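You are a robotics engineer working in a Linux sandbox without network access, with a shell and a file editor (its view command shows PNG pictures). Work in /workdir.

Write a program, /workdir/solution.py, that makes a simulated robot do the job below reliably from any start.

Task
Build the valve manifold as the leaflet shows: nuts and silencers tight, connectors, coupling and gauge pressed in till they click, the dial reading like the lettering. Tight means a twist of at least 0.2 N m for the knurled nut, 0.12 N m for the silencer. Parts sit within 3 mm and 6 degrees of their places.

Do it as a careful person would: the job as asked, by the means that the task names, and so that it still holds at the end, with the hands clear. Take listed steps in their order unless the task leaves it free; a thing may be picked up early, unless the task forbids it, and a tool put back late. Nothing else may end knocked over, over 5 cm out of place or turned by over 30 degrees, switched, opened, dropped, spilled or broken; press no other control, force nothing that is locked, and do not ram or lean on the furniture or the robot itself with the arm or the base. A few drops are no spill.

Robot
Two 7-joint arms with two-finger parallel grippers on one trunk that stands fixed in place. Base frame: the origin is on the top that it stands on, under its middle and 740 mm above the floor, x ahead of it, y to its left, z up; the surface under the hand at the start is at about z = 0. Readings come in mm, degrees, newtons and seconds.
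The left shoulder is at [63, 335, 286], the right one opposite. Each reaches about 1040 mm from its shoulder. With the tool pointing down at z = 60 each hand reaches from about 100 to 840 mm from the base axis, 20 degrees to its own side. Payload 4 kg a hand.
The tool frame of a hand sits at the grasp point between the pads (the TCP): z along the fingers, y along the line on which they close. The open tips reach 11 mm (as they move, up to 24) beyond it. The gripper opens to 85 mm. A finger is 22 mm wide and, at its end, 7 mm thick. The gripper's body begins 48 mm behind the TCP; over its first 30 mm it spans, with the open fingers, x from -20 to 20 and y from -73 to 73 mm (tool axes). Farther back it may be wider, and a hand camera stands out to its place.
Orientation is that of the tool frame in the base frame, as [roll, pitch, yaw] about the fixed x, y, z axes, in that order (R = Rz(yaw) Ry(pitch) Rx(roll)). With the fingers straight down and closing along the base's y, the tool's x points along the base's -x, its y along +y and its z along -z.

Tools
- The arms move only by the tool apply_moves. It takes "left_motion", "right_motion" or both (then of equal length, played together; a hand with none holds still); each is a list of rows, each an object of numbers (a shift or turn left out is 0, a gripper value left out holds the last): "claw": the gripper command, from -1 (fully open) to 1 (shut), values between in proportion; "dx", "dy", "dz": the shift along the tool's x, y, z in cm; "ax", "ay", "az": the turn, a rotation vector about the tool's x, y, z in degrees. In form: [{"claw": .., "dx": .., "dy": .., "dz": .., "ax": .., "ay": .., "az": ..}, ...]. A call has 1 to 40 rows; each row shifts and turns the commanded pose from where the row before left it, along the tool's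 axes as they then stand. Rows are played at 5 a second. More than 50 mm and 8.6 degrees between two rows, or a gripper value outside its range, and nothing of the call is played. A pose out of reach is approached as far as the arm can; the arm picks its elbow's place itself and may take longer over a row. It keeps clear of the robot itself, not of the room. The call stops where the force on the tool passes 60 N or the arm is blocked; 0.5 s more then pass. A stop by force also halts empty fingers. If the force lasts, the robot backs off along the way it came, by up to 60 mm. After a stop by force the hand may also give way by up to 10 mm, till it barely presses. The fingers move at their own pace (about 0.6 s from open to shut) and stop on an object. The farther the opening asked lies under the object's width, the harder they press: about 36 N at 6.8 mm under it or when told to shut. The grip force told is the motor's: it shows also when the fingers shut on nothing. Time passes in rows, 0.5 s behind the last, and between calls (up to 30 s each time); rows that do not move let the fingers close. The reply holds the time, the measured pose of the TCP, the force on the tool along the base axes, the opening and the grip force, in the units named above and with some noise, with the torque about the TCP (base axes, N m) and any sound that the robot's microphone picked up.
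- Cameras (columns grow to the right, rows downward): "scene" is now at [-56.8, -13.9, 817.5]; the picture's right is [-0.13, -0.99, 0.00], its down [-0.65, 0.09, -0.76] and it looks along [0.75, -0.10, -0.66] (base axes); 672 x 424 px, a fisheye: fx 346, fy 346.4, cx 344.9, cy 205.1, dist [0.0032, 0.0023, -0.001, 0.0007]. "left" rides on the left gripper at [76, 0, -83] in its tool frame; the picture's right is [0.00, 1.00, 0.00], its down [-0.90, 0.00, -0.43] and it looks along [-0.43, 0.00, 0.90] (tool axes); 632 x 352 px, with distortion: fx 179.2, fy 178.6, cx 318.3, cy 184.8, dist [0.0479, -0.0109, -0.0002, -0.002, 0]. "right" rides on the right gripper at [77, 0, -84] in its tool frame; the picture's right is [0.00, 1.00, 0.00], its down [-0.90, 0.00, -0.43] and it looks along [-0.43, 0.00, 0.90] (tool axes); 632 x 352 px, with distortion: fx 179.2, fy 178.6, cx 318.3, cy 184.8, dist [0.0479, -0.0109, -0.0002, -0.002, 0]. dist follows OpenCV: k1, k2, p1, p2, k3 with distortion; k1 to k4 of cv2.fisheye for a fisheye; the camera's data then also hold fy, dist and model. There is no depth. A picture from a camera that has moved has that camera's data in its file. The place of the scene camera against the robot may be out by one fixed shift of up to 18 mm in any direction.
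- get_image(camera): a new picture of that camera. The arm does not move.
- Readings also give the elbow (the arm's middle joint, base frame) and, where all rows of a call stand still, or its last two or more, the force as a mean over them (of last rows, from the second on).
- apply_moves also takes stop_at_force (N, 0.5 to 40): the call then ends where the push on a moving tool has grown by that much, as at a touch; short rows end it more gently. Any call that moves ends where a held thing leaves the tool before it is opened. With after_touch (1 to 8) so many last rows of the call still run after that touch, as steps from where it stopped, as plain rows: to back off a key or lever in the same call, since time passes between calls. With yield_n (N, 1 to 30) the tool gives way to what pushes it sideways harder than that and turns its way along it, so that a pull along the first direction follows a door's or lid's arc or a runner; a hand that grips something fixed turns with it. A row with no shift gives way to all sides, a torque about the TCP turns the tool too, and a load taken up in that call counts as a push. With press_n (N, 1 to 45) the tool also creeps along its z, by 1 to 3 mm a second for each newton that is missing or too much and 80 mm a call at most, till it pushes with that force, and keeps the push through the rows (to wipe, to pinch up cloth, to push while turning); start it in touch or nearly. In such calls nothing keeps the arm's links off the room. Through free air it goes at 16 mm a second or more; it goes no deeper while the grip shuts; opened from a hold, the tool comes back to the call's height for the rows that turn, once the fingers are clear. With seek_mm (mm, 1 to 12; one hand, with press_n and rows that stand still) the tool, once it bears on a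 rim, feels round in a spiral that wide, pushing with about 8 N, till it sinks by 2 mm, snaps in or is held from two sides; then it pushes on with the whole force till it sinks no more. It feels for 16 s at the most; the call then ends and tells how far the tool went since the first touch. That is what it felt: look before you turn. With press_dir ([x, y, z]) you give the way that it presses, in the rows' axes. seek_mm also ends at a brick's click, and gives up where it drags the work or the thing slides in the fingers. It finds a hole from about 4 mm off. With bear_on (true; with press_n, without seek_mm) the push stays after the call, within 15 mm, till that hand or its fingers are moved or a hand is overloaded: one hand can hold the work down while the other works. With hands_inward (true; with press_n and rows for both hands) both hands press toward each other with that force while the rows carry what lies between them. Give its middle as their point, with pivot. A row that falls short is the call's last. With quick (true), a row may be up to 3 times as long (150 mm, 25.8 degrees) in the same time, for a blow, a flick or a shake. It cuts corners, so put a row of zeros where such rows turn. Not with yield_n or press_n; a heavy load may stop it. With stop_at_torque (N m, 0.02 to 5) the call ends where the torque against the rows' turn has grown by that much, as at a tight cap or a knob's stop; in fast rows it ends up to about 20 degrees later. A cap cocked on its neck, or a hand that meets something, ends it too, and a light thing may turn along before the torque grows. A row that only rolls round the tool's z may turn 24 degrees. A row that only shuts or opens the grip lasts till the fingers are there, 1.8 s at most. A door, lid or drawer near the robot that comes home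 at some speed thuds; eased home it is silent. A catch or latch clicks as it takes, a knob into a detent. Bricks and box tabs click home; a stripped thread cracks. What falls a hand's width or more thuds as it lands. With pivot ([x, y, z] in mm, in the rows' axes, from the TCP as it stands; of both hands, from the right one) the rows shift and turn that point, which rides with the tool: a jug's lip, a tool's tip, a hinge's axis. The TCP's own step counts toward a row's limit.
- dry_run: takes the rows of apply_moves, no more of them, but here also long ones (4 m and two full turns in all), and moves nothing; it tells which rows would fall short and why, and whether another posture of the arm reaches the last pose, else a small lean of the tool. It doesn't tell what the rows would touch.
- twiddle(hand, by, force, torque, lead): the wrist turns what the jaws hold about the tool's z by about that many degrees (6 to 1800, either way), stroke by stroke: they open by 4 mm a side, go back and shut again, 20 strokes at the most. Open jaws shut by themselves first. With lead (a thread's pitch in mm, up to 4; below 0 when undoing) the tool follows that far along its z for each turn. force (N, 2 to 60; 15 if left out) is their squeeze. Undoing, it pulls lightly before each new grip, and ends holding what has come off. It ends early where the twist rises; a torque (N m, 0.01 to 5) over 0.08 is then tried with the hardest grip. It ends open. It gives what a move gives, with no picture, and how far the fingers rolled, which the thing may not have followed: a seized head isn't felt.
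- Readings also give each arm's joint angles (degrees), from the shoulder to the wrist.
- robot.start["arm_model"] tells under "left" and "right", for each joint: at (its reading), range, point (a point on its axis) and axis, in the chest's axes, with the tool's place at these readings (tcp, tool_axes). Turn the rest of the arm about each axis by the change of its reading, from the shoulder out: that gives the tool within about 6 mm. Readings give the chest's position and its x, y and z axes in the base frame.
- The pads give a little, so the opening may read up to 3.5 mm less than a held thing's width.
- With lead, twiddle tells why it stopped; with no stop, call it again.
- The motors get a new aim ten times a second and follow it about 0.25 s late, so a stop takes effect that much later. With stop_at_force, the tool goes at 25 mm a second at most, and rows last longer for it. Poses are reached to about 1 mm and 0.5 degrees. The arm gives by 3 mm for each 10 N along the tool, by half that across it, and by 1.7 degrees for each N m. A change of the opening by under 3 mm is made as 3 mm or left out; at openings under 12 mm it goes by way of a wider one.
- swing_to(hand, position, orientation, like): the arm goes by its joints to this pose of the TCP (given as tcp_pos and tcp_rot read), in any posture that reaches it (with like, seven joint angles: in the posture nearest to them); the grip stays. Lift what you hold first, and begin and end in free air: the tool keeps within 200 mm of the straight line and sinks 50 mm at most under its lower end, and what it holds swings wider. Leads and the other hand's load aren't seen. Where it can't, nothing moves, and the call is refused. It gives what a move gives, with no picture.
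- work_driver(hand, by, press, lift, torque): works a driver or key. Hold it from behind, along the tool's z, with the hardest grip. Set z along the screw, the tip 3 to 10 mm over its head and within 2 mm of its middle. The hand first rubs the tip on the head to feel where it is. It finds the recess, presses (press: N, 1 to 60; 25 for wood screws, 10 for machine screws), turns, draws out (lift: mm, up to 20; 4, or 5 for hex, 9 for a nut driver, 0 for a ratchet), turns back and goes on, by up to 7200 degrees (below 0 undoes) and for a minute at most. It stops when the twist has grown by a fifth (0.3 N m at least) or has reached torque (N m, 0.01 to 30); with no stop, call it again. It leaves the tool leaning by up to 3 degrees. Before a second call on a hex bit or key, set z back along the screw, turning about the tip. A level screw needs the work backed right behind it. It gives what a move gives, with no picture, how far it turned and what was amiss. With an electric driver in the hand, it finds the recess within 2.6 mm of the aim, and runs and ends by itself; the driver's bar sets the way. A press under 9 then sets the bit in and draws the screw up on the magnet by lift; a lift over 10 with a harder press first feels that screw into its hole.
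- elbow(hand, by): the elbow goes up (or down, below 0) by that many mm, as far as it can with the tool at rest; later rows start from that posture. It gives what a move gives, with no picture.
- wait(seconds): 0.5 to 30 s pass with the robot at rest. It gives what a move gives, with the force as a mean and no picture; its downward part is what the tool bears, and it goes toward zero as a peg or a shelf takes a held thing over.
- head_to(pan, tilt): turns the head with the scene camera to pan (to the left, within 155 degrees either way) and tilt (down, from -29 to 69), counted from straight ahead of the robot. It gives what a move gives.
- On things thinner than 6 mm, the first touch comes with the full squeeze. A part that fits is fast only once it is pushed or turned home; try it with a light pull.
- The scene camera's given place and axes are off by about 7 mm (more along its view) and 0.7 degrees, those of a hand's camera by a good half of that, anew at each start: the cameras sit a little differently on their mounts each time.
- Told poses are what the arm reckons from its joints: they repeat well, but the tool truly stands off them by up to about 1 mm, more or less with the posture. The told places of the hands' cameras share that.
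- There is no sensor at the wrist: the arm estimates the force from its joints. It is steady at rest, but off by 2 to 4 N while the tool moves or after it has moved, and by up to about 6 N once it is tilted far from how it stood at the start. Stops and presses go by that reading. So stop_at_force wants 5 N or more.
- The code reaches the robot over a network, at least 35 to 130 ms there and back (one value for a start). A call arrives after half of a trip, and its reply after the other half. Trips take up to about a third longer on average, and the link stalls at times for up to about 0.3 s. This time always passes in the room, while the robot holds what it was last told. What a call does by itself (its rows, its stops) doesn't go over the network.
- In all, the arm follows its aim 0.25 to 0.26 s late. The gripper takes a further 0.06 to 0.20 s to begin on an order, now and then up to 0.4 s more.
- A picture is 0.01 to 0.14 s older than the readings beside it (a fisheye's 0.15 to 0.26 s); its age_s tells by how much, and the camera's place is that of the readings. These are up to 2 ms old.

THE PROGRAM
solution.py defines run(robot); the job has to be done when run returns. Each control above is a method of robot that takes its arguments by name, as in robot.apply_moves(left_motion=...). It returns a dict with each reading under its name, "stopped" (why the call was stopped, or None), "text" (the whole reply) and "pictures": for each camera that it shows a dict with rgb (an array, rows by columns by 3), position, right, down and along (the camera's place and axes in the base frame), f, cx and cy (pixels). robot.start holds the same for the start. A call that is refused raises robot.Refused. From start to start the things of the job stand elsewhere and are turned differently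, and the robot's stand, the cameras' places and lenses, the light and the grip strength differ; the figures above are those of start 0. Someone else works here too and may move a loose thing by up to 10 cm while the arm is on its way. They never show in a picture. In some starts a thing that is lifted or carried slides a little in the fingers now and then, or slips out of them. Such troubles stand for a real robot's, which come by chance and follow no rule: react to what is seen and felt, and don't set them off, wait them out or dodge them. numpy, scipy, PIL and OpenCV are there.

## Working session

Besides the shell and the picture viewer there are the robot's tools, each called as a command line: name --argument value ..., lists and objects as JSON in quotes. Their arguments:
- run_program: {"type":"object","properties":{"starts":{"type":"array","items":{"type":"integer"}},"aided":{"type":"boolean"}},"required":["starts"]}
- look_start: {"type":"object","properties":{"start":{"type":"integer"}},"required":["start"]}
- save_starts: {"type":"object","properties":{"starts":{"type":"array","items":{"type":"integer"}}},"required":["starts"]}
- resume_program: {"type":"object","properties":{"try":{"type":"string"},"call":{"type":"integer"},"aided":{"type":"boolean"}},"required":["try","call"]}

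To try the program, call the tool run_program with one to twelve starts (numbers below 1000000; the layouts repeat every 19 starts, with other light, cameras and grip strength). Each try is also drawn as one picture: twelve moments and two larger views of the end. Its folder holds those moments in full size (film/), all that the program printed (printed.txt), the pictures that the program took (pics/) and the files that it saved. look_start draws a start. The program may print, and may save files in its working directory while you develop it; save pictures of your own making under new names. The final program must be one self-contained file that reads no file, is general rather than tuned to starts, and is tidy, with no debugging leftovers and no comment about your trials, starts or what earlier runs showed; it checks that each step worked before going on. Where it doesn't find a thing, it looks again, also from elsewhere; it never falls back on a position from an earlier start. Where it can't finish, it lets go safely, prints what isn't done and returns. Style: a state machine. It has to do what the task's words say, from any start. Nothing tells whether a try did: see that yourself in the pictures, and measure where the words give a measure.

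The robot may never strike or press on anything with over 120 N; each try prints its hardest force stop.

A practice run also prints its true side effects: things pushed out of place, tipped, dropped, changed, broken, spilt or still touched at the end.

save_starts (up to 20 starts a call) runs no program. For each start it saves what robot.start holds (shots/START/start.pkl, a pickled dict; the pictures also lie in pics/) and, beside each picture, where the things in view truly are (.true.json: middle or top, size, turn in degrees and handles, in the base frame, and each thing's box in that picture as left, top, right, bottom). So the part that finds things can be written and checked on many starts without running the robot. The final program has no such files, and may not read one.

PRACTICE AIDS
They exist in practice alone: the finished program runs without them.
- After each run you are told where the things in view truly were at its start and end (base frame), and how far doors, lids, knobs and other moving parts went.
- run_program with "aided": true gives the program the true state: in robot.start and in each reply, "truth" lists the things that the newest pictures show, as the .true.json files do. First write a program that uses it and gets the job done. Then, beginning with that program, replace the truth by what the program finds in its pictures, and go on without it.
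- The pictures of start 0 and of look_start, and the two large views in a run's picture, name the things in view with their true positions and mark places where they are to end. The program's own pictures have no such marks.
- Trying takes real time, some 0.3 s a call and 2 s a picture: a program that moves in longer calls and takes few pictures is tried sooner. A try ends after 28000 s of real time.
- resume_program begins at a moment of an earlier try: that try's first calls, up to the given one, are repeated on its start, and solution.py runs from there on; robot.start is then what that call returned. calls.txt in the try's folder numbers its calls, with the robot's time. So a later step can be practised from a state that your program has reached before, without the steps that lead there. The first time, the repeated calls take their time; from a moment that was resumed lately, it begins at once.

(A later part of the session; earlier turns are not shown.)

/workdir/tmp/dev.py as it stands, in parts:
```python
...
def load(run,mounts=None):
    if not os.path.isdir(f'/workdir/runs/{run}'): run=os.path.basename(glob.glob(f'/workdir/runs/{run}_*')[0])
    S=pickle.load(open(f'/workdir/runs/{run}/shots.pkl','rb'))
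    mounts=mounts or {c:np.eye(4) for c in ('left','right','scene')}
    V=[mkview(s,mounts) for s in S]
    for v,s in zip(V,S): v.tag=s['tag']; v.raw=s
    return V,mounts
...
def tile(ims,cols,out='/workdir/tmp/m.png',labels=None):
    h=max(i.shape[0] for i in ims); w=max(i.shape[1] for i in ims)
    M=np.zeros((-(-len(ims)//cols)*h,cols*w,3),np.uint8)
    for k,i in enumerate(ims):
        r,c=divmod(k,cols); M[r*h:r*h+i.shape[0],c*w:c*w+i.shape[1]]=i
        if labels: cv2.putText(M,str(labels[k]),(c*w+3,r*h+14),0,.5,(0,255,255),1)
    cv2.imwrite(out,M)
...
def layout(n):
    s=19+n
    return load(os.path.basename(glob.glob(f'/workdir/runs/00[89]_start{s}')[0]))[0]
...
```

```bash
cd /workdir && cat src/e_rig.py src/f_search.py src/xlib.py src/x16.py tmp/dev.py
```

```text
# ---------------------------------------------------------------------------
# The link to the robot
# ---------------------------------------------------------------------------

STILL = {'dz': 0.}


def claw(width):
    return float(np.clip(1 - 2 * width / FULL_OPENING, -1, 1))


def row(delta):
    """A row of apply_moves from a shift in millimetres and a rotation vector."""
    return dict(zip(('dx', 'dy', 'dz', 'ax', 'ay', 'az'), map(float, np.r_[delta[:3] / 10, delta[3:]])))


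class Rig:
    """Keeps the newest readings and the commanded tool poses."""

    def __init__(self, robot):
        self.robot, self.readings = robot, dict(robot.start)
        self.mounts = {camera: np.eye(4) for camera in ARMS + ('scene',)}
        self.aims = {arm: self.tool(arm) for arm in ARMS}

    def call(self, control, **arguments):
        reply = getattr(self.robot, control)(**arguments)
        self.readings.update(reply)
        return reply

    def tool(self, arm):
        angles = self.readings[arm + '_tcp_rot']
        return pose(self.readings[arm + '_tcp_pos'], Rotation.from_euler('xyz', angles, degrees=True).as_matrix())

    def joints(self, arm):
        return np.array(self.readings[arm + '_joint angles'], float)

    def width(self, arm):
        return float(self.readings[arm + '_gripper_width'])

    def force(self, arm):
        return np.array(self.readings[arm + '_wrist_force'], float)

    def look(self, camera):
        picture = self.robot.get_image(camera=camera)['pictures'][camera]
        return View(camera, picture, self.mounts, {arm: self.tool(arm) for arm in ARMS},
                    {arm: self.width(arm) for arm in ARMS})

    def play(self, arm, rows, **guards):
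        return self.call('apply_moves', **{arm + '_motion': rows}, **guards)

    def rows_to(self, arm, goal, step):
        start = self.aims[arm]
        distance, angle = gap(start, goal)
        count = max(math.ceil(distance / step), math.ceil(angle / 8), 1)
        stations = [blend(start, goal, k / count) for k in range(count + 1)]
        return [row(offset(a, b)) for a, b in zip(stations, stations[1:])]

    def move(self, arm, goal, step=45., settle=False, **guards):
        """A straight move; tells whether it ran to its end."""
        rows = self.rows_to(arm, goal, step) + [STILL] * settle
        for first in range(0, len(rows), 40):
            if self.play(arm, rows[first:first + 40], **guards)['stopped']:
                self.aims[arm] = self.tool(arm)
                return False
        self.aims[arm] = goal
        return True

    def swing(self, arm, goal, joints):
        angles = Rotation.from_matrix(goal[:3, :3]).as_euler('xyz', degrees=True)
        reply = self.call('swing_to', hand=arm, position=goal[:3, 3].tolist(), orientation=angles.tolist(),
                          like=joints.tolist())
        self.aims[arm] = self.tool(arm) if reply['stopped'] else goal
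        return not reply['stopped']

    def grip(self, arm, width):
        self.play(arm, [{'claw': claw(width)}])
        return self.width(arm)


# ---------------------------------------------------------------------------
# Finding shapes by their colours
# ---------------------------------------------------------------------------

# Mean and spread of warmth, greenness and brightness (logarithms), counted from those of the table's wood.
PALETTE = {'wood': ((0, 0, -.1), (.07, .025, .33)), 'tray': ((-.41, 0, -.35), (.08, .022, .35)),
           'metal': ((-.39, -.045, .1), (.09, .025, .4)), 'white': ((-.37, -.04, .2), (.09, .025, .4)),
           'grey': ((-.4, -.03, -.45), (.08, .03, .5)), 'black': ((-.37, -.03, -1.6), (.13, .05, .45)),
           'blue': ((-1.2, 0, -.9), (.18, .16, .55)), 'red': ((.68, -.28, -.3), (.2, .07, .45)),
           'brass': ((.35, .11, -.5), (.22, .055, .5)), 'bronze': ((.5, .11, -.8), (.17, .045, .42)),
           'paper': ((-.32, -.03, .15), (.08, .025, .3))}
ANYTHING = -1.


def shades(view):
    """Warmth, greenness and brightness of every pixel against the table in the same picture."""
    if 'shades' not in view.cache:
        L = np.log(cv2.GaussianBlur(view.rgb.astype(np.float32), (0, 0), .6) + 6)
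        F = np.stack([L[..., 0] - L[..., 2], L[..., 1] - (L[..., 0] + L[..., 2]) / 2, L.mean(2)], -1)
        y, x = np.mgrid[:view.rows:6, :view.columns:6].reshape(2, -1)
        ground, some = view.on_level(np.c_[x, y], 0), F[y, x]
        likely = (ground[:, 0] > 0) & (np.hypot(*ground[:, :2].T) < 850) & (some[:, 1] > -.08) & (some[:, 2] > 3.8)
        some = some[likely] if likely.sum() > 100 else some
        F -= np.median(some[np.abs(some[:, 0] - np.percentile(some[:, 0], 85, method='lower')) < .1], axis=0)
        F[..., 0] = np.clip(F[..., 0], -1.25, .9)
        view.cache['shades'] = F
    return view.cache['shades']


def likelihood(features, colour):
    mean, spread = np.array(PALETTE[colour], np.float32)
    return -np.log(spread.prod() * 40) - 3.5 * np.log1p((((features - mean) / spread) ** 2).sum(-1) / 4)


def ball_entry(origin, rays, centres, radii):
    along = rays @ (centres - origin).T
    inside = radii ** 2 - ((centres - origin) ** 2).sum(1) + along ** 2
    return np.where((inside > 0) & (along > 0), along - np.sqrt(np.abs(inside)), np.inf).min(1)


class Backdrop:
    """What a part of a picture would show of the known bodies alone, and how the picture differs from that."""

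    def __init__(self, view, bodies, around=None, table='wood'):
        self.view, self.maps = view, {}
        low, high = vec(0, 0), vec(view.columns, view.rows)
        if around is not None:
            pixels = view.project(around)
            low, high = np.clip(pixels.min(0) - 4, 0, high - 8), np.clip(pixels.max(0) + 4, 8, high)
        self.corner = low.astype(int)
        (x0, y0), (x1, y1) = self.corner, np.maximum(high, low + 8).astype(int)
        self.features = shades(view)[y0:y1, x0:x1]
        y, x = np.mgrid[y0:y1:2, x0:x1:2]
        rays = view.rays(np.c_[x.ravel(), y.ravel()] + .5)
        depth = np.where(rays[:, 2] < -.05, -view.eye[2] / np.minimum(rays[:, 2], -.05), 5000.)
        colours = np.full(len(rays), table, 'U8')
        for shape, T in list(bodies) + view.hands() + [(TRUNK, np.eye(4))]:
            t, index = shape.entry(carry(inverse(T), view.eye), rays @ T[:3, :3])
            nearer = (t > 0) & (t < depth)
            depth[nearer], colours[nearer] = t[nearer], np.array([s.colour for s in shape.solids])[index[nearer]]
        t = ball_entry(view.eye, rays, view.limbs[:, :3], view.limbs[:, 3])
        colours[t < depth], depth = 'robot', np.minimum(t, depth)

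        def enlarged(values):
            return cv2.resize(values.reshape(x.shape).astype(np.float32), None, fx=2, fy=2,
                              interpolation=cv2.INTER_NEAREST)[:y1 - y0, :x1 - x0]
        self.depth = cv2.erode(enlarged(depth), np.ones((3, 3)))
        self.expected = np.full(self.depth.shape, ANYTHING - 2, np.float32)
        for colour in np.unique(colours):
            fit = likelihood(self.features, colour) if colour in PALETTE else ANYTHING
            there = cv2.dilate(enlarged(colours == colour), np.ones((3, 3))) > 0
            self.expected = np.where(there, np.maximum(self.expected, fit), self.expected)

    def evidence(self, colour, points):
        """How much better the picture fits this colour at the points than it fits the known bodies."""
        if colour not in self.maps:
            fit = likelihood(self.features, colour) if colour in PALETTE else self.expected
            self.maps[colour] = np.clip(fit - self.expected, -3, 3).astype(np.float32)
        local = carry(inverse(self.view.pose), points)
        pixels = self.view.lens(local)
        shown = self.view.within(pixels, 1) & (local[..., 2] > 10)
        shown &= np.linalg.norm(local, axis=-1) < sample(self.depth, pixels - self.corner) + 6
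        return np.where(shown, sample(self.maps[colour], pixels - self.corner), np.float32(0))


def facing_skin(view, shape, T):
    """The shape's skin points that face the camera, with their sizes in pixels and their colours."""
    points, normals, areas, colours = shape.skin
    to_eye = carry(inverse(T), view.eye) - points
    distance = np.linalg.norm(to_eye, axis=1)
    sizes = areas * (to_eye * normals).sum(1) * view.focal[0] ** 2 / distance ** 3
    index = np.flatnonzero(sizes > 0)
    index = index[~hidden(view.eye, carry(T, points[index] + .7 * normals[index]), [(shape, T)])]
    return carry(T, points[index]), sizes[index], colours[index]


def support(backdrops, shape, T):
    """Evidence for the shape at this pose, summed over its pixels."""
    total = 0.
    for backdrop in backdrops:
        points, sizes, colours = facing_skin(backdrop.view, shape, T)
        for colour in np.unique(colours):
            total += backdrop.evidence(colour, points[colours == colour]) @ sizes[colours == colour]
    return total


def scan(backdrops, shape, poses, half, step):
    """Slides each pose over a level grid of this half width; gives (evidence, pose) at its best place, best first."""
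    n = np.maximum(np.round(np.ones(2) * half / step), 1).astype(int)
    centre = poses[0][:3, 3] * (1, 1, 0)
    margin = math.ceil(max(np.abs(carry(T, shape.corners) - centre)[:, :2].max() for T in poses) / step) + 1
    grid = np.stack(np.meshgrid(*(np.arange(-k - margin, k + margin + 1) for k in n), [0], indexing='ij'), -1)
    grid = centre + step * grid[:, :, 0]
    totals = np.zeros((len(poses), *(2 * n + 1)), np.float32)
    for backdrop in backdrops:
        layers = {}
        for total, T in zip(totals, poses):
            points, sizes, colours = facing_skin(backdrop.view, shape, T)
            cells = np.round((points - centre) / step).astype(int) + (margin, margin, 0)
            for (i, j, level), size, colour in zip(cells.tolist(), sizes.tolist(), colours.tolist()):
                if (colour, level) not in layers:
                    layers[colour, level] = backdrop.evidence(colour, grid + (0, 0, level * step))
                total += size * layers[colour, level][i:i + total.shape[0], j:j + total.shape[1]]
    best = [np.unravel_index(total.argmax(), total.shape) for total in totals]
    found = [(float(total[k]), moved(T, (*(step * (k - n)), 0))) for total, k, T in zip(totals, best, poses)]
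    return sorted(found, key=lambda item: -item[0])

import pickle, time
np.set_printoptions(precision=2, suppress=True, linewidth=170)
SHOTS = []
def keep(rig, v, tag):
    d = {k: x for k, x in rig.readings.items() if k not in ('pictures', 'arm_model', 'truth')}
    d.update(cam=v.camera, tag=tag, pic=v.picture); SHOTS.append(d); return v
def snap(rig, cam, tag=''):
    picture = rig.robot.get_image(camera=cam)['pictures'][cam]
    v = View(cam, picture, rig.mounts, {arm: rig.tool(arm) for arm in ARMS}, {arm: rig.width(arm) for arm in ARMS}); v.picture = picture
    return keep(rig, v, tag)
def save(): pickle.dump(SHOTS, open('shots.pkl', 'wb'))
def st(rig, h):
    l = rig.readings
    ex = ' | '.join(x for x in l['text'].split('\n') if not x.startswith(('left_', 'right_', 'chest', 'head pan', 'time', 'stopped in', 'stopped:')) and 'joints allow' not in x)
    return f"t{l['time']:.1f} p{l[h+'_tcp_pos']} F{l[h+'_wrist_force']} w{l[h+'_gripper_width']} g{l[h+'_grasp_force']} st:{str(l['stopped'])[:75]} {ex[:260]}"
def down(yaw=0, pitch=0): return turn(2, yaw) @ turn(1, -pitch) @ turn(1, 180)
def go(rig, h, T):
    q = joints_for(h, T)
    if q is None: print('no ik', T[:3, 3]); q = rig.joints(h)
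    rig.swing(h, T, q)
def aimcam(target, dist, yaw, pitch, ang=15):
    T = down(yaw, pitch); d = T[:3, :3] @ vec(-math.sin(math.radians(ang)), 0, math.cos(math.radians(ang)))
    return moved(T, vec(*target) - d * dist - T[:3, :3] @ CAMERA)
def mkhold(z, width, depth, yaw, pitch=0, side=0):
    return shift(z=z) @ down(yaw, pitch) @ shift(side, 0, depth - tip_reach(width))
def desc(T): return f"p{np.round(T[:3,3],2)} yaw{heading(T):.2f} tilt{angle_between(T[:3,2],UP):.2f}"

M16 = {'left': [[0.999994, -0.001256, -0.003294, -0.395313], [0.001259, 0.999999, 0.000747, 1.388604], [0.003293, -0.000751, 0.999994, -1.443553], [0.0, 0.0, 0.0, 1.0]], 'right': [[0.999996, -0.002753, 0.001177, -1.78822], [0.002754, 0.999996, -0.000256, -1.08602], [-0.001177, 0.000259, 0.999999, -0.613154], [0.0, 0.0, 0.0, 1.0]], 'scene': [[1.0, 0.0, 0.0, 0.0], [0.0, 1.0, 0.0, 0.0], [0.0, 0.0, 1.0, 0.0], [0.0, 0.0, 0.0, 1.0]]}
import sys,pickle,time,glob,os
import numpy as np
np.set_printoptions(precision=2,suppress=True,linewidth=170)
for f in sorted(glob.glob('/workdir/src/[a-h]_*.py')): exec(compile(open(f).read(),f,'exec'))
def rpy(a): return Rotation.from_euler('xyz',a,degrees=True).as_matrix()
def mkview(s,mounts):
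    return View(s['cam'],s['pic'],mounts,{a:pose(s[a+'_tcp_pos'],rpy(s[a+'_tcp_rot'])) for a in ARMS},{a:s[a+'_gripper_width'] for a in ARMS},
      np.concatenate([link_balls(a,np.array(s[a+'_joint angles'])) for a in ARMS]+[hand_balls(pose(s[a+'_tcp_pos'],rpy(s[a+'_tcp_rot']))) for a in ARMS if a!=s['cam']]))
def load(run,mounts=None):
    if not os.path.isdir(f'/workdir/runs/{run}'): run=os.path.basename(glob.glob(f'/workdir/runs/{run}_*')[0])
    S=pickle.load(open(f'/workdir/runs/{run}/shots.pkl','rb'))
    mounts=mounts or {c:np.eye(4) for c in ('left','right','scene')}
    V=[mkview(s,mounts) for s in S]
    for v,s in zip(V,S): v.tag=s['tag']; v.raw=s
    return V,mounts
def overlay(view,bodies,sc=3,box=None,others=(),gain=1.,pad=25,dots=True):
    im=view.rgb[:,:,::-1]
    if gain!=1: im=(255*(im/255.)**(1/gain)).astype(np.uint8)
    pts=[]
    for i,(sh,T) in enumerate(bodies):
        idx,o=visible_edges(view,sh,T,[b for j,b in enumerate(bodies) if j!=i]+list(others)+view.hands())
        pts.append(view.project(carry(T,sh.points[idx])))
    pts=np.concatenate(pts) if pts else np.zeros((0,2))
    if box=='auto':
        if len(pts)==0: box=(0,0,40,40)
        else:
            a=np.maximum(pts.min(0)-pad,0).astype(int); b=np.minimum(pts.max(0)+pad,[view.columns,view.rows]).astype(int); box=(a[0],a[1],b[0],b[1])
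    x0,y0,x1,y1=box or (0,0,view.columns,view.rows)
    if sc>20: sc=sc/max(x1-x0,y1-y0)
    im=cv2.resize(np.ascontiguousarray(im[y0:y1,x0:x1]),None,fx=sc,fy=sc,interpolation=cv2.INTER_CUBIC)
    if dots:
      for p in pts:
        c=((p-[x0,y0]+.5)*sc-.5); cv2.circle(im,(int(round(c[0])),int(round(c[1]))),1 if sc>2.5 else 0,(0,255,0),-1)
    return im
def tile(ims,cols,out='/workdir/tmp/m.png',labels=None):
    h=max(i.shape[0] for i in ims); w=max(i.shape[1] for i in ims)
    M=np.zeros((-(-len(ims)//cols)*h,cols*w,3),np.uint8)
    for k,i in enumerate(ims):
        r,c=divmod(k,cols); M[r*h:r*h+i.shape[0],c*w:c*w+i.shape[1]]=i
        if labels: cv2.putText(M,str(labels[k]),(c*w+3,r*h+14),0,.5,(0,255,255),1)
    cv2.imwrite(out,M)
def ortho(view,T,xr,yr,sc,grid=5,gain=1.):
    xs=np.arange(xr[0],xr[1],1/sc); ys=np.arange(yr[1],yr[0],-1/sc)
    X,Y=np.meshgrid(xs,ys); uv=view.project(carry(T,np.stack([X,Y,0*X],-1))).astype(np.float32)
    im=cv2.remap(np.ascontiguousarray(view.rgb[:,:,::-1]),uv[...,0],uv[...,1],cv2.INTER_CUBIC)
    if gain!=1: im=(255*(im/255.)**(1/gain)).astype(np.uint8)
    if grid:
        for x in np.arange(np.ceil(xr[0]/grid)*grid,xr[1],grid):
            for y in np.arange(np.ceil(yr[0]/grid)*grid,yr[1],grid):
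                c=(int(round((x-xr[0])*sc)),int(round((yr[1]-y)*sc)))
                cv2.drawMarker(im,c,(0,0,255) if x==0 or y==0 else (0,255,0),cv2.MARKER_CROSS,5 if x%(2*grid)==0 and y%(2*grid)==0 else 2,1)
    return im
def desc(T): return f"p{np.round(T[:3,3],2)} yaw{heading(T):.2f} tilt{angle_between(T[:3,2],UP):.2f}"
def fitdims(build,dims,poses,views,others=(),free=None,sigma=(3,3,3,2,2,2),its=4,reach=(3,2,1.5,1.5),holder=None,prior=2.):
    """joint fit of named dims and poses; build(dims)->Shape with a huge spacing-independent sample layout"""
    dims=dict(dims); free=free or list(dims)
    fits=[Fit(None,T,sigma,holder) for T in poses]; d0=dict(dims)
    for it in range(its):
        sh=build(dims)
        for f in fits: f.shape=sh
        alt=[]
        for k in free:
            d=dict(dims); d[k]+=1e-4; s2=build(d)
            if len(s2.points)!=len(sh.points): d[k]-=2e-4; s2=build(d); alt.append((sh.points-s2.points)/1e-4 if len(s2.points)==len(sh.points) else 0*sh.points)
            else: alt.append((s2.points-sh.points)/1e-4)
        n=len(free)+6*len(fits); H=np.zeros((n,n)); g=np.zeros(n); rs=[]
        for i,f in enumerate(fits):
            for v in views:
                idx,o=visible_edges(v,sh,f.in_room(v),[(sh,q.in_room(v)) for q in fits if q is not f]+list(others)+v.hands())
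                if len(idx)<4: continue
                r,l,s,Js,Jc=edge_equations(v,f,idx,reach[min(it,len(reach)-1)])
                w=l*s/(1+(r/.6)**2)**2*np.where(o|sh.is_mark[idx],1,.4); rs.append(r[s>0])
                J=np.zeros((len(idx),n)); J[:,:len(free)]=np.stack([(a[idx]*Js[:,:3]).sum(1) for a in alt],1); J[:,len(free)+6*i:len(free)+6*i+6]=Js
                H+=J.T@(J*w[:,None]); g+=J.T@(w*r)
        st=np.r_[np.full(len(free),1/prior**2),np.tile(1/np.array(sigma,float)**2,len(fits))]
        pull=np.r_[[d0[k]-dims[k] for k in free],np.concatenate([offset(f.pose,f.prior) for f in fits])]
        C=np.linalg.inv(H+np.diag(st)); dl=C@(g+st*pull)
        for j,k in enumerate(free): dims[k]+=dl[j]
        for i,f in enumerate(fits): f.pose=nudged(f.pose,dl[len(free)+6*i:len(free)+6*i+6])
    print(' '.join(f'{k}={dims[k]:.2f}({np.sqrt(C[j,j]):.2f})' for j,k in enumerate(free)),'| med r',np.median(np.abs(np.concatenate(rs))).round(2))
    for f in fits: print('   ',desc(f.pose))
    return build(dims),[f.pose for f in fits],dims
def bundle(groups,views,cams=None,its=8,reach=(4,3,2,1.5),others=(),focal=False,quiet=False):
    """groups: list of dict(build,dims,poses,sigma,[holder],[views],[fixed],[prior]); joint fit with camera mounts (and focal scale)"""
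    cams=cams or {}; names=list(cams); n=0
    for G in groups:
        G['free']=[k for k in G['dims'] if k not in G.get('fixed',())]; G['d0']=dict(G['dims']); G['at']=n; n+=len(G['free'])
        G['fits']=[Fit(None,T,G['sigma'],G.get('holder')) for T in G['poses']]; G['pat']=n; n+=6*len(G['fits'])
    cat=n; n+=7*len(names); fs={c:1. for c in names}
    for it in range(its):
        H=np.zeros((n,n)); g=np.zeros(n); st=np.zeros(n); pull=np.zeros(n); rs=[]
        for G in groups:
            G['shape']=G['build'](G['dims'])
            for f in G['fits']: f.shape=G['shape']
        for G in groups:
            sh=G['shape']; alt=[]
            for k in G['free']:
                d=dict(G['dims']); d[k]+=1e-4; s2=G['build'](d)
                if len(s2.points)!=len(sh.points): d[k]-=2e-4; s2=G['build'](d); alt.append((sh.points-s2.points)/1e-4 if len(s2.points)==len(sh.points) else 0*sh.points)
                else: alt.append((s2.points-sh.points)/1e-4)
            m=len(alt); st[G['at']:G['at']+m]=1/G.get('prior',2.)**2; pull[G['at']:G['at']+m]=[G['d0'][k]-G['dims'][k] for k in G['free']]
            for i,f in enumerate(G['fits']):
                p=G['pat']+6*i; st[p:p+6]=1/f.sigma**2; pull[p:p+6]=offset(f.pose,f.prior)
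                for v in G.get('views',views):
                    oth=[(q.shape,q.in_room(v)) for G2 in groups if v in G2.get('views',views) for q in G2['fits'] if q is not f]
                    idx,o=visible_edges(v,sh,f.in_room(v),oth+list(others)+v.hands())
                    if len(idx)<4: continue
                    r,l,s,Js,Jc=edge_equations(v,f,idx,reach[min(it,len(reach)-1)])
                    w=l*s/(1+(r/max(.6,.3*reach[min(it,len(reach)-1)]))**2)**2*np.where(o|sh.is_mark[idx],1,.4); rs.append(r[s>0])
                    J=np.zeros((len(idx),n))
                    if m: J[:,G['at']:G['at']+m]=np.stack([(a[idx]*Js[:,:3]).sum(1) for a in alt],1)
                    J[:,p:p+6]=Js
                    if v.camera in names:
                        c=cat+7*names.index(v.camera); J[:,c:c+6]=Jc
                        Q=carry(inverse(v.pose)@f.in_room(v),sh.points[idx]); J[:,c+6]=-(Jc[:,0]*Q[:,0]+Jc[:,1]*Q[:,1])*.01
                    H+=J.T@(J*w[:,None]); g+=J.T@(w*r)
        for j,c in enumerate(names):
            p=cat+7*j; st[p:p+6]=1/np.array(cams[c],float)**2; pull[p:p+6]=offset(views[0].mounts[c],np.eye(4)); st[p+6]=1 if focal else 1e12; pull[p+6]=(1-fs[c])*100
        C=np.linalg.inv(H+np.diag(st)); dl=C@(g+st*pull)
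        for G in groups:
            for j,k in enumerate(G['free']): G['dims'][k]+=dl[G['at']+j]
            for i,f in enumerate(G['fits']): f.pose=nudged(f.pose,dl[G['pat']+6*i:G['pat']+6*i+6])
        for j,c in enumerate(names):
            p=cat+7*j; views[0].mounts[c]=nudged(views[0].mounts[c],dl[p:p+6]); fs[c]*=1+dl[p+6]*.01
            for v in set(views)|{v for G in groups for v in G.get('views',[])}:
                if v.camera==c: v.focal=v.focal*(1+dl[p+6]*.01)
    sd=np.sqrt(np.diag(C))
    for G in groups:
        G['shape']=G['build'](G['dims']); G['poses']=[f.pose for f in G['fits']]
        if quiet: continue
        print(G.get('name',''),' '.join(f"{k}={G['dims'][k]:.2f}({sd[G['at']+j]:.2f})" for j,k in enumerate(G['free'])))
        for f in G['fits']: print('    ',desc(f.pose))
    for j,c in enumerate(names): print(c,offset(np.eye(4),views[0].mounts[c]),sd[cat+7*j:cat+7*j+7],'f',round(fs[c],4))
    print('med r',np.median(np.abs(np.concatenate(rs))).round(3))
    return groups
def layout(n):
    s=19+n
    return load(os.path.basename(glob.glob(f'/workdir/runs/00[89]_start{s}')[0]))[0]
def truth(n):
    import json
    return json.load(open(f'/workdir/shots/{n}/pics/000_scene.true.json'))['things']
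```

```bash
cd /workdir && cat tmp/s2.py tmp/s3.py; cat src/e10.py; cat src/e8.py; ls runs; python -c "
import json
t=json.load(open('shots/1/pics/000_scene.true.json'))
for k in t['things']: print(k)
"
```

```text
exec(open('/workdir/tmp/dev.py').read())
def leaflet(d,sp=8):
    F=turn(0,d['a'])
    return Shape([block((-d['w'],d['w']),(0,d['l']),(-3,0),'paper',frame=shift(z=d['z'])@F),block((-d['w'],d['w']),(5,d['f']),(0,3),'paper')],spacing=sp)
D=dict(a=54,w=210,l=297,z=3,f=190)
LE=leaflet(D,20)
ims=[]
for n in (1,4,7,12):
    V=layout(n); t=time.time()
    Bs=[Backdrop(v,[],table='any') for v in V[6:9]]; t1=time.time()-t
    r=scan(Bs,LE,[flat_pose(400,0,a) for a in range(-170,-10,4)],(400,600),10)
    print(n,r[0][0],desc(r[0][1]),t1,time.time()-t)
    vs=V[1:3]
    G=bundle([dict(build=leaflet,dims=dict(D),poses=[r[0][1]],sigma=(30,30,.01,.01,.01,5),prior=15,fixed=['z'])],vs+V[6:8],its=14,reach=(14,12,10,8,6,5,4,3))[0]
    ims+=[overlay(v,[(G['shape'],G['poses'][0])],1) for v in (V[7],V[1],V[2])]
tile(ims,3)
exec(open('/workdir/tmp/dev.py').read())
V,_=load('003'); print([(v.camera,v.eye.round()) for v in V])
def leaflet(d,sp=8):
    F=turn(0,d['a'])
    return Shape([block((-d['w'],d['w']),(0,d['l']),(-1,0),'paper',frame=shift(z=d['z'])@F)],spacing=sp)
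S,L,R=[layout(1)[k] for k in (7,1,2)]
import scipy.optimize as so
obs=[(L,(1,0),(181,81)),(L,(-1,0),(416,95)),(L,(1,1),(25,262)),(L,(-1,1),(510,276)),(R,(1,0),(362,124)),(R,(-1,0),(544,129)),(R,(1,1),(384,269))]
def res(p):
    T=flat_pose(p[0],p[1],p[2])@shift(z=p[6])@turn(0,p[3])
    return np.concatenate([v.project(carry(T,[s*p[4],k*p[5],0]))-px for v,(s,k),px in obs]+[[(p[6]-3)/2]])
r=so.least_squares(res,[450,30,-92,58,214,306,3]); print(r.x,np.abs(r.fun).max()); p=r.x
D=dict(a=p[3],w=p[4],l=p[5],z=p[6]); T=flat_pose(*p[:3])
vs=[v for v in V if v.camera!='scene']
G=bundle([dict(build=leaflet,dims=dict(D),poses=[T],sigma=(30,30,.01,.01,.01,5),prior=15)],vs,its=10,reach=(8,6,5,4,3))[0]
tile([overlay(v,[(G['shape'],G['poses'][0])],1) for v in vs[:5]+[R]],3)

def run(robot):
    try: main(robot)
    finally: save()
def main(robot):
    rig = Rig(robot); rig.mounts.update({k: np.array(v) for k, v in M16.items()})
    A = flat_pose(306, 339, -108) @ shift(0, 24); B = flat_pose(297, -324, -86) @ shift(.5, 41.8)
    S = {'plate': flat_pose(235, 35.7, -106.55)}; built = [(SEAL, shift(0, 22, 28)), (BODY, shift(0, 22, 32)), (COIL, shift(0, 22, 54))]
    PARK = {'left': moved(down(70), (130, 540, 360)), 'right': moved(down(110), (200, -560, 360))}
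    def fetch(h, name, shape, T, G, width):
        o = 'left' if h == 'right' else 'right'; s = 1 if h == 'right' else -1
        go(rig, h, moved(T @ G, (0, 0, 150))); rig.grip(h, width + 22)
        rig.move(h, T @ G @ shift(z=-45), settle=True)
        v = snap(rig, h, name + ' pre'); f = Fit(shape, T, (3, 3, .5, 1, 1, 3)); refine([f], [v])
        print(name, 'fit', offset(T, f.pose), round(f.match, 2)); T = flat_pose(*f.pose[:2, 3], heading(f.pose) if name in ('seal', 'body', 'coil', 'conn') else heading(T), T[2, 3])
        rig.move(h, T @ G, step=15, settle=True); G = inverse(T) @ rig.tool(h); rig.grip(h, 0); print(' grip', st(rig, h))
        rig.move(h, moved(rig.aims[h], (0, 0, 30)), step=10); rig.move(h, moved(rig.aims[h], (0, 0, 120)), settle=True)
        v = snap(rig, h, name + ' held'); f = Fit(shape, inverse(G), (2, 2, 2, 3, 3, 3), h); refine([f], [v]); print(' in hand', offset(inverse(G), f.pose), round(f.match, 2), f.spread)
        try:
            go(rig, o, aimcam(vec(300, 30, 255), 190, -120, 88, 8))
            for yaw in (180, 130):
                go(rig, h, moved(down(yaw, 0), (300, 30, 285))); rig.play(h, [STILL]); snap(rig, o, name + ' shown')
            go(rig, h, moved(down(170, 0), (300, -100, 285)))
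        except robot.Refused as e: print('refused', e)
        go(rig, o, moved(down(20), (130, 540, 360)))
        return G
    def above(h, name, shape, seat, G, lift):
        go(rig, h, moved(S['plate'] @ seat @ G, (0, 0, lift + 80)))
        rig.move(h, moved(S['plate'] @ seat @ G, (0, 0, lift + 8)), settle=True)
        v = snap(rig, h, name + ' over'); f = Fit(PLATE, S['plate'], (2, 2, .3, .1, .1, 1)); g = Fit(shape, inverse(G), (2, 2, 2, 3, 3, 3), h)
        refine([f, g], [v], [(s, S['plate'] @ T) for s, T in built]); print(' plate', desc(f.pose), round(f.match, 2), 'in hand', offset(inverse(G), g.pose), round(g.match, 2)); S['plate'] = f.pose
        goal = f.pose @ seat @ G
        rig.move(h, moved(goal, (0, 0, lift + 3)), settle=True)
        return goal
    def leave(h, name, shape, seat, width):
        rig.grip(h, width + 12); rig.move(h, moved(rig.aims[h], (0, 0, 70)), step=20, settle=True)
        v = snap(rig, h, name + ' left'); f = Fit(PLATE, S['plate'], (2, 2, .3, .1, .1, 1)); g = Fit(shape, S['plate'] @ seat, (2, 2, 3, 3, 3, 3))
        refine([f, g], [v], [(s, S['plate'] @ T) for s, T in built]); print(' after', desc(f.pose), offset(f.pose @ seat, g.pose), round(g.match, 2))
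        built.append((shape, seat)); rig.move(h, moved(rig.aims[h], (0, 0, 80)))
    def lower(h, goal, dz, force=8, step=5):
        rig.move(h, moved(goal, (0, 0, dz)), step=step, stop_at_force=force); print(' lower', rig.tool(h)[:3, 3] - goal[:3, 3], st(rig, h))
    def press(h, goal, n, rows=5):
        rig.play(h, [STILL] * rows, press_n=n); rig.aims[h] = rig.tool(h); print(' press', n, rig.tool(h)[:3, 3] - goal[:3, 3], st(rig, h))
    h = 'left'; print(st(rig, h), rig.joints(h)); seat = shift(0, 22, 86)
    def height():
        v = snap(rig, h, 'nut'); f = Fit(PLATE, S['plate'], (2, 2, .3, .1, .1, 1)); g = Fit(NUT, pose(np.r_[(S['plate'] @ seat)[:2, 3], rig.tool(h)[2, 3] - 27]), (.3, .3, 3, .5, .5, 1))
        refine([f, g], [v], [(s, S['plate'] @ T) for s, T in built]); return f'z {g.pose[2, 3]:.2f} m {g.match:.2f}'
    print(height())
    rig.play(h, [{'claw': claw(33)}] + [{'az': -12}] * 4); print('back', st(rig, h), rig.joints(h))
    for k in range(18):
        r = rig.play(h, [{'claw': claw(22)}] + [{'az': 24}] * 4 + [STILL, {'claw': claw(33)}] + [{'az': -24}] * 4 + [{'dz': .02}])
        if k % 6 == 5 or r['stopped']: print('stroke', k, st(rig, h), rig.joints(h), height())
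        if r['stopped']: break
    for k in range(16):
        r = rig.call('twiddle', hand=h, by=90, force=15, lead=.75, torque=.3); print(' twiddle', st(rig, h), rig.joints(h)[[2, 6]])
        rolled = r['fingers rolled']; rig.play(h, [{'az': -rolled / 4}] * 4)
        if r['stopped']: break
    print(height())
    for t in (.3, .45, .7, 1, 1.5):
        r = rig.call('twiddle', hand=h, by=90, force=15, lead=.75, torque=t); print(' twiddle', t, st(rig, h), rig.joints(h)[[2, 6]])
        rolled = r['fingers rolled']; rig.play(h, [{'az': -rolled / 4}] * 4)
    print(height())

def run(robot):
    try: main(robot)
    finally: save()
def main(robot):
    rig = Rig(robot); rig.mounts.update({k: np.array(v) for k, v in M16.items()})
    A = flat_pose(306, 339, -108) @ shift(0, 24); B = flat_pose(297, -324, -86) @ shift(.5, 41.8)
    S = {'plate': flat_pose(235, 35.7, -106.55)}; built = [(SEAL, shift(0, 22, 28)), (BODY, shift(0, 22, 32)), (COIL, shift(0, 22, 54))]
    PARK = {'left': moved(down(70), (130, 540, 360)), 'right': moved(down(110), (200, -560, 360))}
    def fetch(h, name, shape, T, G, width):
        o = 'left' if h == 'right' else 'right'; s = 1 if h == 'right' else -1
        go(rig, h, moved(T @ G, (0, 0, 150))); rig.grip(h, width + 22)
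        rig.move(h, T @ G @ shift(z=-45), settle=True)
        v = snap(rig, h, name + ' pre'); f = Fit(shape, T, (3, 3, .5, 1, 1, 3)); refine([f], [v])
        print(name, 'fit', offset(T, f.pose), round(f.match, 2)); T = flat_pose(*f.pose[:2, 3], heading(f.pose) if name in ('seal', 'body', 'coil', 'conn') else heading(T), T[2, 3])
        rig.move(h, T @ G, step=15, settle=True); G = inverse(T) @ rig.tool(h); rig.grip(h, 0); print(' grip', st(rig, h))
        rig.move(h, moved(rig.aims[h], (0, 0, 30)), step=10); rig.move(h, moved(rig.aims[h], (0, 0, 120)), settle=True)
        v = snap(rig, h, name + ' held'); f = Fit(shape, inverse(G), (2, 2, 2, 3, 3, 3), h); refine([f], [v]); print(' in hand', offset(inverse(G), f.pose), round(f.match, 2), f.spread)
        c = vec(300, -s * 40, 270)
        try:
            go(rig, o, aimcam(c + (0, 0, -30), 150, -s * 90, 85, 0))
            for yaw, pitch in ((170 * s, 0), (120 * s, 0), (s * 90, 30)):
                go(rig, h, moved(down(yaw, pitch), c)); rig.play(h, [STILL]); snap(rig, o, name + ' shown')
        except robot.Refused as e: print('refused', e)
        go(rig, o, PARK[o])
        return G
    def above(h, name, shape, seat, G, lift):
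        go(rig, h, moved(S['plate'] @ seat @ G, (0, 0, lift + 80)))
        rig.move(h, moved(S['plate'] @ seat @ G, (0, 0, lift + 8)), settle=True)
        v = snap(rig, h, name + ' over'); f = Fit(PLATE, S['plate'], (2, 2, .3, .1, .1, 1)); g = Fit(shape, inverse(G), (2, 2, 2, 3, 3, 3), h)
        refine([f, g], [v], [(s, S['plate'] @ T) for s, T in built]); print(' plate', desc(f.pose), round(f.match, 2), 'in hand', offset(inverse(G), g.pose), round(g.match, 2)); S['plate'] = f.pose
        goal = f.pose @ seat @ G
        rig.move(h, moved(goal, (0, 0, lift + 3)), settle=True)
        return goal
    def leave(h, name, shape, seat, width):
        rig.grip(h, width + 12); rig.move(h, moved(rig.aims[h], (0, 0, 70)), step=20, settle=True)
        v = snap(rig, h, name + ' left'); f = Fit(PLATE, S['plate'], (2, 2, .3, .1, .1, 1)); g = Fit(shape, S['plate'] @ seat, (2, 2, 3, 3, 3, 3))
        refine([f, g], [v], [(s, S['plate'] @ T) for s, T in built]); print(' after', desc(f.pose), offset(f.pose @ seat, g.pose), round(g.match, 2))
        built.append((shape, seat)); rig.move(h, moved(rig.aims[h], (0, 0, 80)))
    def lower(h, goal, dz, force=8, step=5):
        rig.move(h, moved(goal, (0, 0, dz)), step=step, stop_at_force=force); print(' lower', rig.tool(h)[:3, 3] - goal[:3, 3], st(rig, h))
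    def press(h, goal, n, rows=5):
        rig.play(h, [STILL] * rows, press_n=n); rig.aims[h] = rig.tool(h); print(' press', n, rig.tool(h)[:3, 3] - goal[:3, 3], st(rig, h))
    h = 'left'; print(st(rig, h))
    G = mkhold(6, 25, 4, -90, 0); seat = shift(0, 22, 86)
    goal = above(h, 'nut', NUT, seat, G, 13); lower(h, goal, -2, 6, 3); snap(rig, h, 'nut on')
    for k in range(3):
        r = rig.call('twiddle', hand=h, by=1800, force=15, lead=1.25, torque=.3); print(' twiddle', rig.tool(h)[:3, 3] - goal[:3, 3], st(rig, h), rig.joints(h)); rig.aims[h] = rig.tool(h)
        if r['stopped']: break
    leave(h, 'nut', NUT, seat, 25); go(rig, h, PARK[h]); h = 'right'
    for name, shape, T, G, w, seat, lift in (('conn', CONNECTOR, B @ shift(-61, -32, 22), mkhold(13, 24, 7, -90), 24, shift(0, -14, 66), 9), ('gauge', GAUGE, B @ shift(0, 99, 22), mkhold(10, 40, 7, -90), 40, shift(-105, -30, 28), 14), ('coupling', COUPLING, B @ shift(60, 33, 22), mkhold(10, 18, 6, -90), 18, shift(105, -30, 28), 14)):
        G = fetch(h, name, shape, T, G, w)
        goal = above(h, name, shape, seat, G, lift); lower(h, goal, -2, 6, 3)
        for n in (8, 14, 20, 28): press(h, goal, n)
        leave(h, name, shape, seat, w)
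    c = S['plate'][:3, 3] + (0, 0, 50)
    for yaw, pitch in ((170, 30), (90, 35), (120, 35)):
        go(rig, h, aimcam(c, 230, yaw, pitch)); rig.play(h, [STILL]); snap(rig, h, 'end')
002_start1
003_start1
004_start16
005_start16
006_start16
007_start16
008_start19
008_start20
008_start21
008_start22
008_start23
008_start24
008_start25
008_start26
008_start27
008_start28
009_start29
009_start30
009_start31
009_start32
009_start33
009_start34
009_start35
009_start36
009_start37
010_start16
011_start16
012_start16
013_start16
{'name': 'valve manifold', 'centre': [204.0, -4.0, 49.0], 'size': [260.0, 110.0, 97.0], 'yaw': -91.0, 'tilt': 0, 'foot_top_z': [0.0, 97.0], 'box': [237, 173, 353, 247]}
{'name': 'seal plate', 'centre': [189.0, 361.0, 31.0], 'size': [32.0, 42.0, 4.0], 'yaw': -102.0, 'tilt': 0, 'foot_top_z': [29.0, 33.0], 'box': [148, 244, 162, 262]}
{'name': 'valve body', 'centre': [262.0, 346.0, 37.0], 'size': [32.0, 52.0, 29.0], 'yaw': -102.0, 'tilt': 0, 'foot_top_z': [22.0, 51.0], 'box': [148, 211, 165, 233]}
{'name': 'solenoid coil', 'centre': [358.0, 326.0, 38.0], 'size': [30.0, 70.0, 32.0], 'yaw': -102.0, 'tilt': 0, 'foot_top_z': [22.0, 54.0], 'box': [152, 171, 169, 201]}
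{'name': 'seal plate', 'centre': [177.0, 301.0, 31.0], 'size': [32.0, 42.0, 4.0], 'yaw': -102.0, 'tilt': 0, 'foot_top_z': [29.0, 33.0], 'box': [168, 242, 183, 261]}
{'name': 'valve body', 'centre': [250.0, 286.0, 37.0], 'size': [32.0, 52.0, 29.0], 'yaw': -102.0, 'tilt': 0, 'foot_top_z': [22.0, 51.0], 'box': [170, 209, 186, 232]}
{'name': 'solenoid coil', 'centre': [346.0, 266.0, 38.0], 'size': [30.0, 70.0, 32.0], 'yaw': -102.0, 'tilt': 0, 'foot_top_z': [22.0, 54.0], 'box': [172, 169, 188, 199]}
{'name': 'seal plate', 'centre': [164.0, 242.0, 31.0], 'size': [32.0, 42.0, 4.0], 'yaw': -102.0, 'tilt': 0, 'foot_top_z': [29.0, 33.0], 'box': [191, 241, 206, 260]}
{'name': 'valve body', 'centre': [237.0, 226.0, 37.0], 'size': [32.0, 52.0, 29.0], 'yaw': -102.0, 'tilt': 0, 'foot_top_z': [22.0, 51.0], 'box': [192, 208, 207, 231]}
{'name': 'solenoid coil', 'centre': [333.0, 206.0, 38.0], 'size': [30.0, 70.0, 32.0], 'yaw': -102.0, 'tilt': 0, 'foot_top_z': [22.0, 54.0], 'box': [193, 166, 210, 198]}
{'name': 'knurled nut', 'centre': [172.0, -289.0, 29.0], 'size': [25.0, 25.0, 13.0], 'yaw': -180.0, 'tilt': 0, 'foot_top_z': [22.0, 35.0], 'box': [406, 181, 418, 193]}
{'name': 'coil connector', 'centre': [238.0, -289.0, 31.0], 'size': [24.0, 38.0, 36.0], 'yaw': -90.0, 'tilt': 0, 'foot_top_z': [13.0, 49.0], 'box': [395, 153, 409, 170]}
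{'name': 'knurled nut', 'centre': [172.0, -350.0, 29.0], 'size': [25.0, 25.0, 13.0], 'yaw': -180.0, 'tilt': 0, 'foot_top_z': [22.0, 35.0], 'box': [430, 175, 441, 187]}
{'name': 'coil connector', 'centre': [238.0, -350.0, 31.0], 'size': [24.0, 38.0, 36.0], 'yaw': -90.0, 'tilt': 0, 'foot_top_z': [13.0, 49.0], 'box': [417, 148, 431, 164]}
{'name': 'knurled nut', 'centre': [172.0, -411.0, 29.0], 'size': [25.0, 25.0, 13.0], 'yaw': -180.0, 'tilt': 0, 'foot_top_z': [22.0, 35.0]}
{'name': 'coil connector', 'centre': [238.0, -411.0, 31.0], 'size': [24.0, 38.0, 36.0], 'yaw': -90.0, 'tilt': 0, 'foot_top_z': [13.0, 49.0], 'box': [439, 142, 453, 159]}
```

```bash
cd /workdir && cat > tmp/v1.py <<'E'
exec(open('/workdir/tmp/dev.py').read())
ims=[]
for n in (1,4):
    V=layout(n)
    for i in (0,6,7,8): ims.append(V[i].rgb[:,:,::-1])
tile([ims[k] for k in (0,4,1,5,2,6,3,7)],2)
E
python tmp/v1.py
```

```text
(no output)
```

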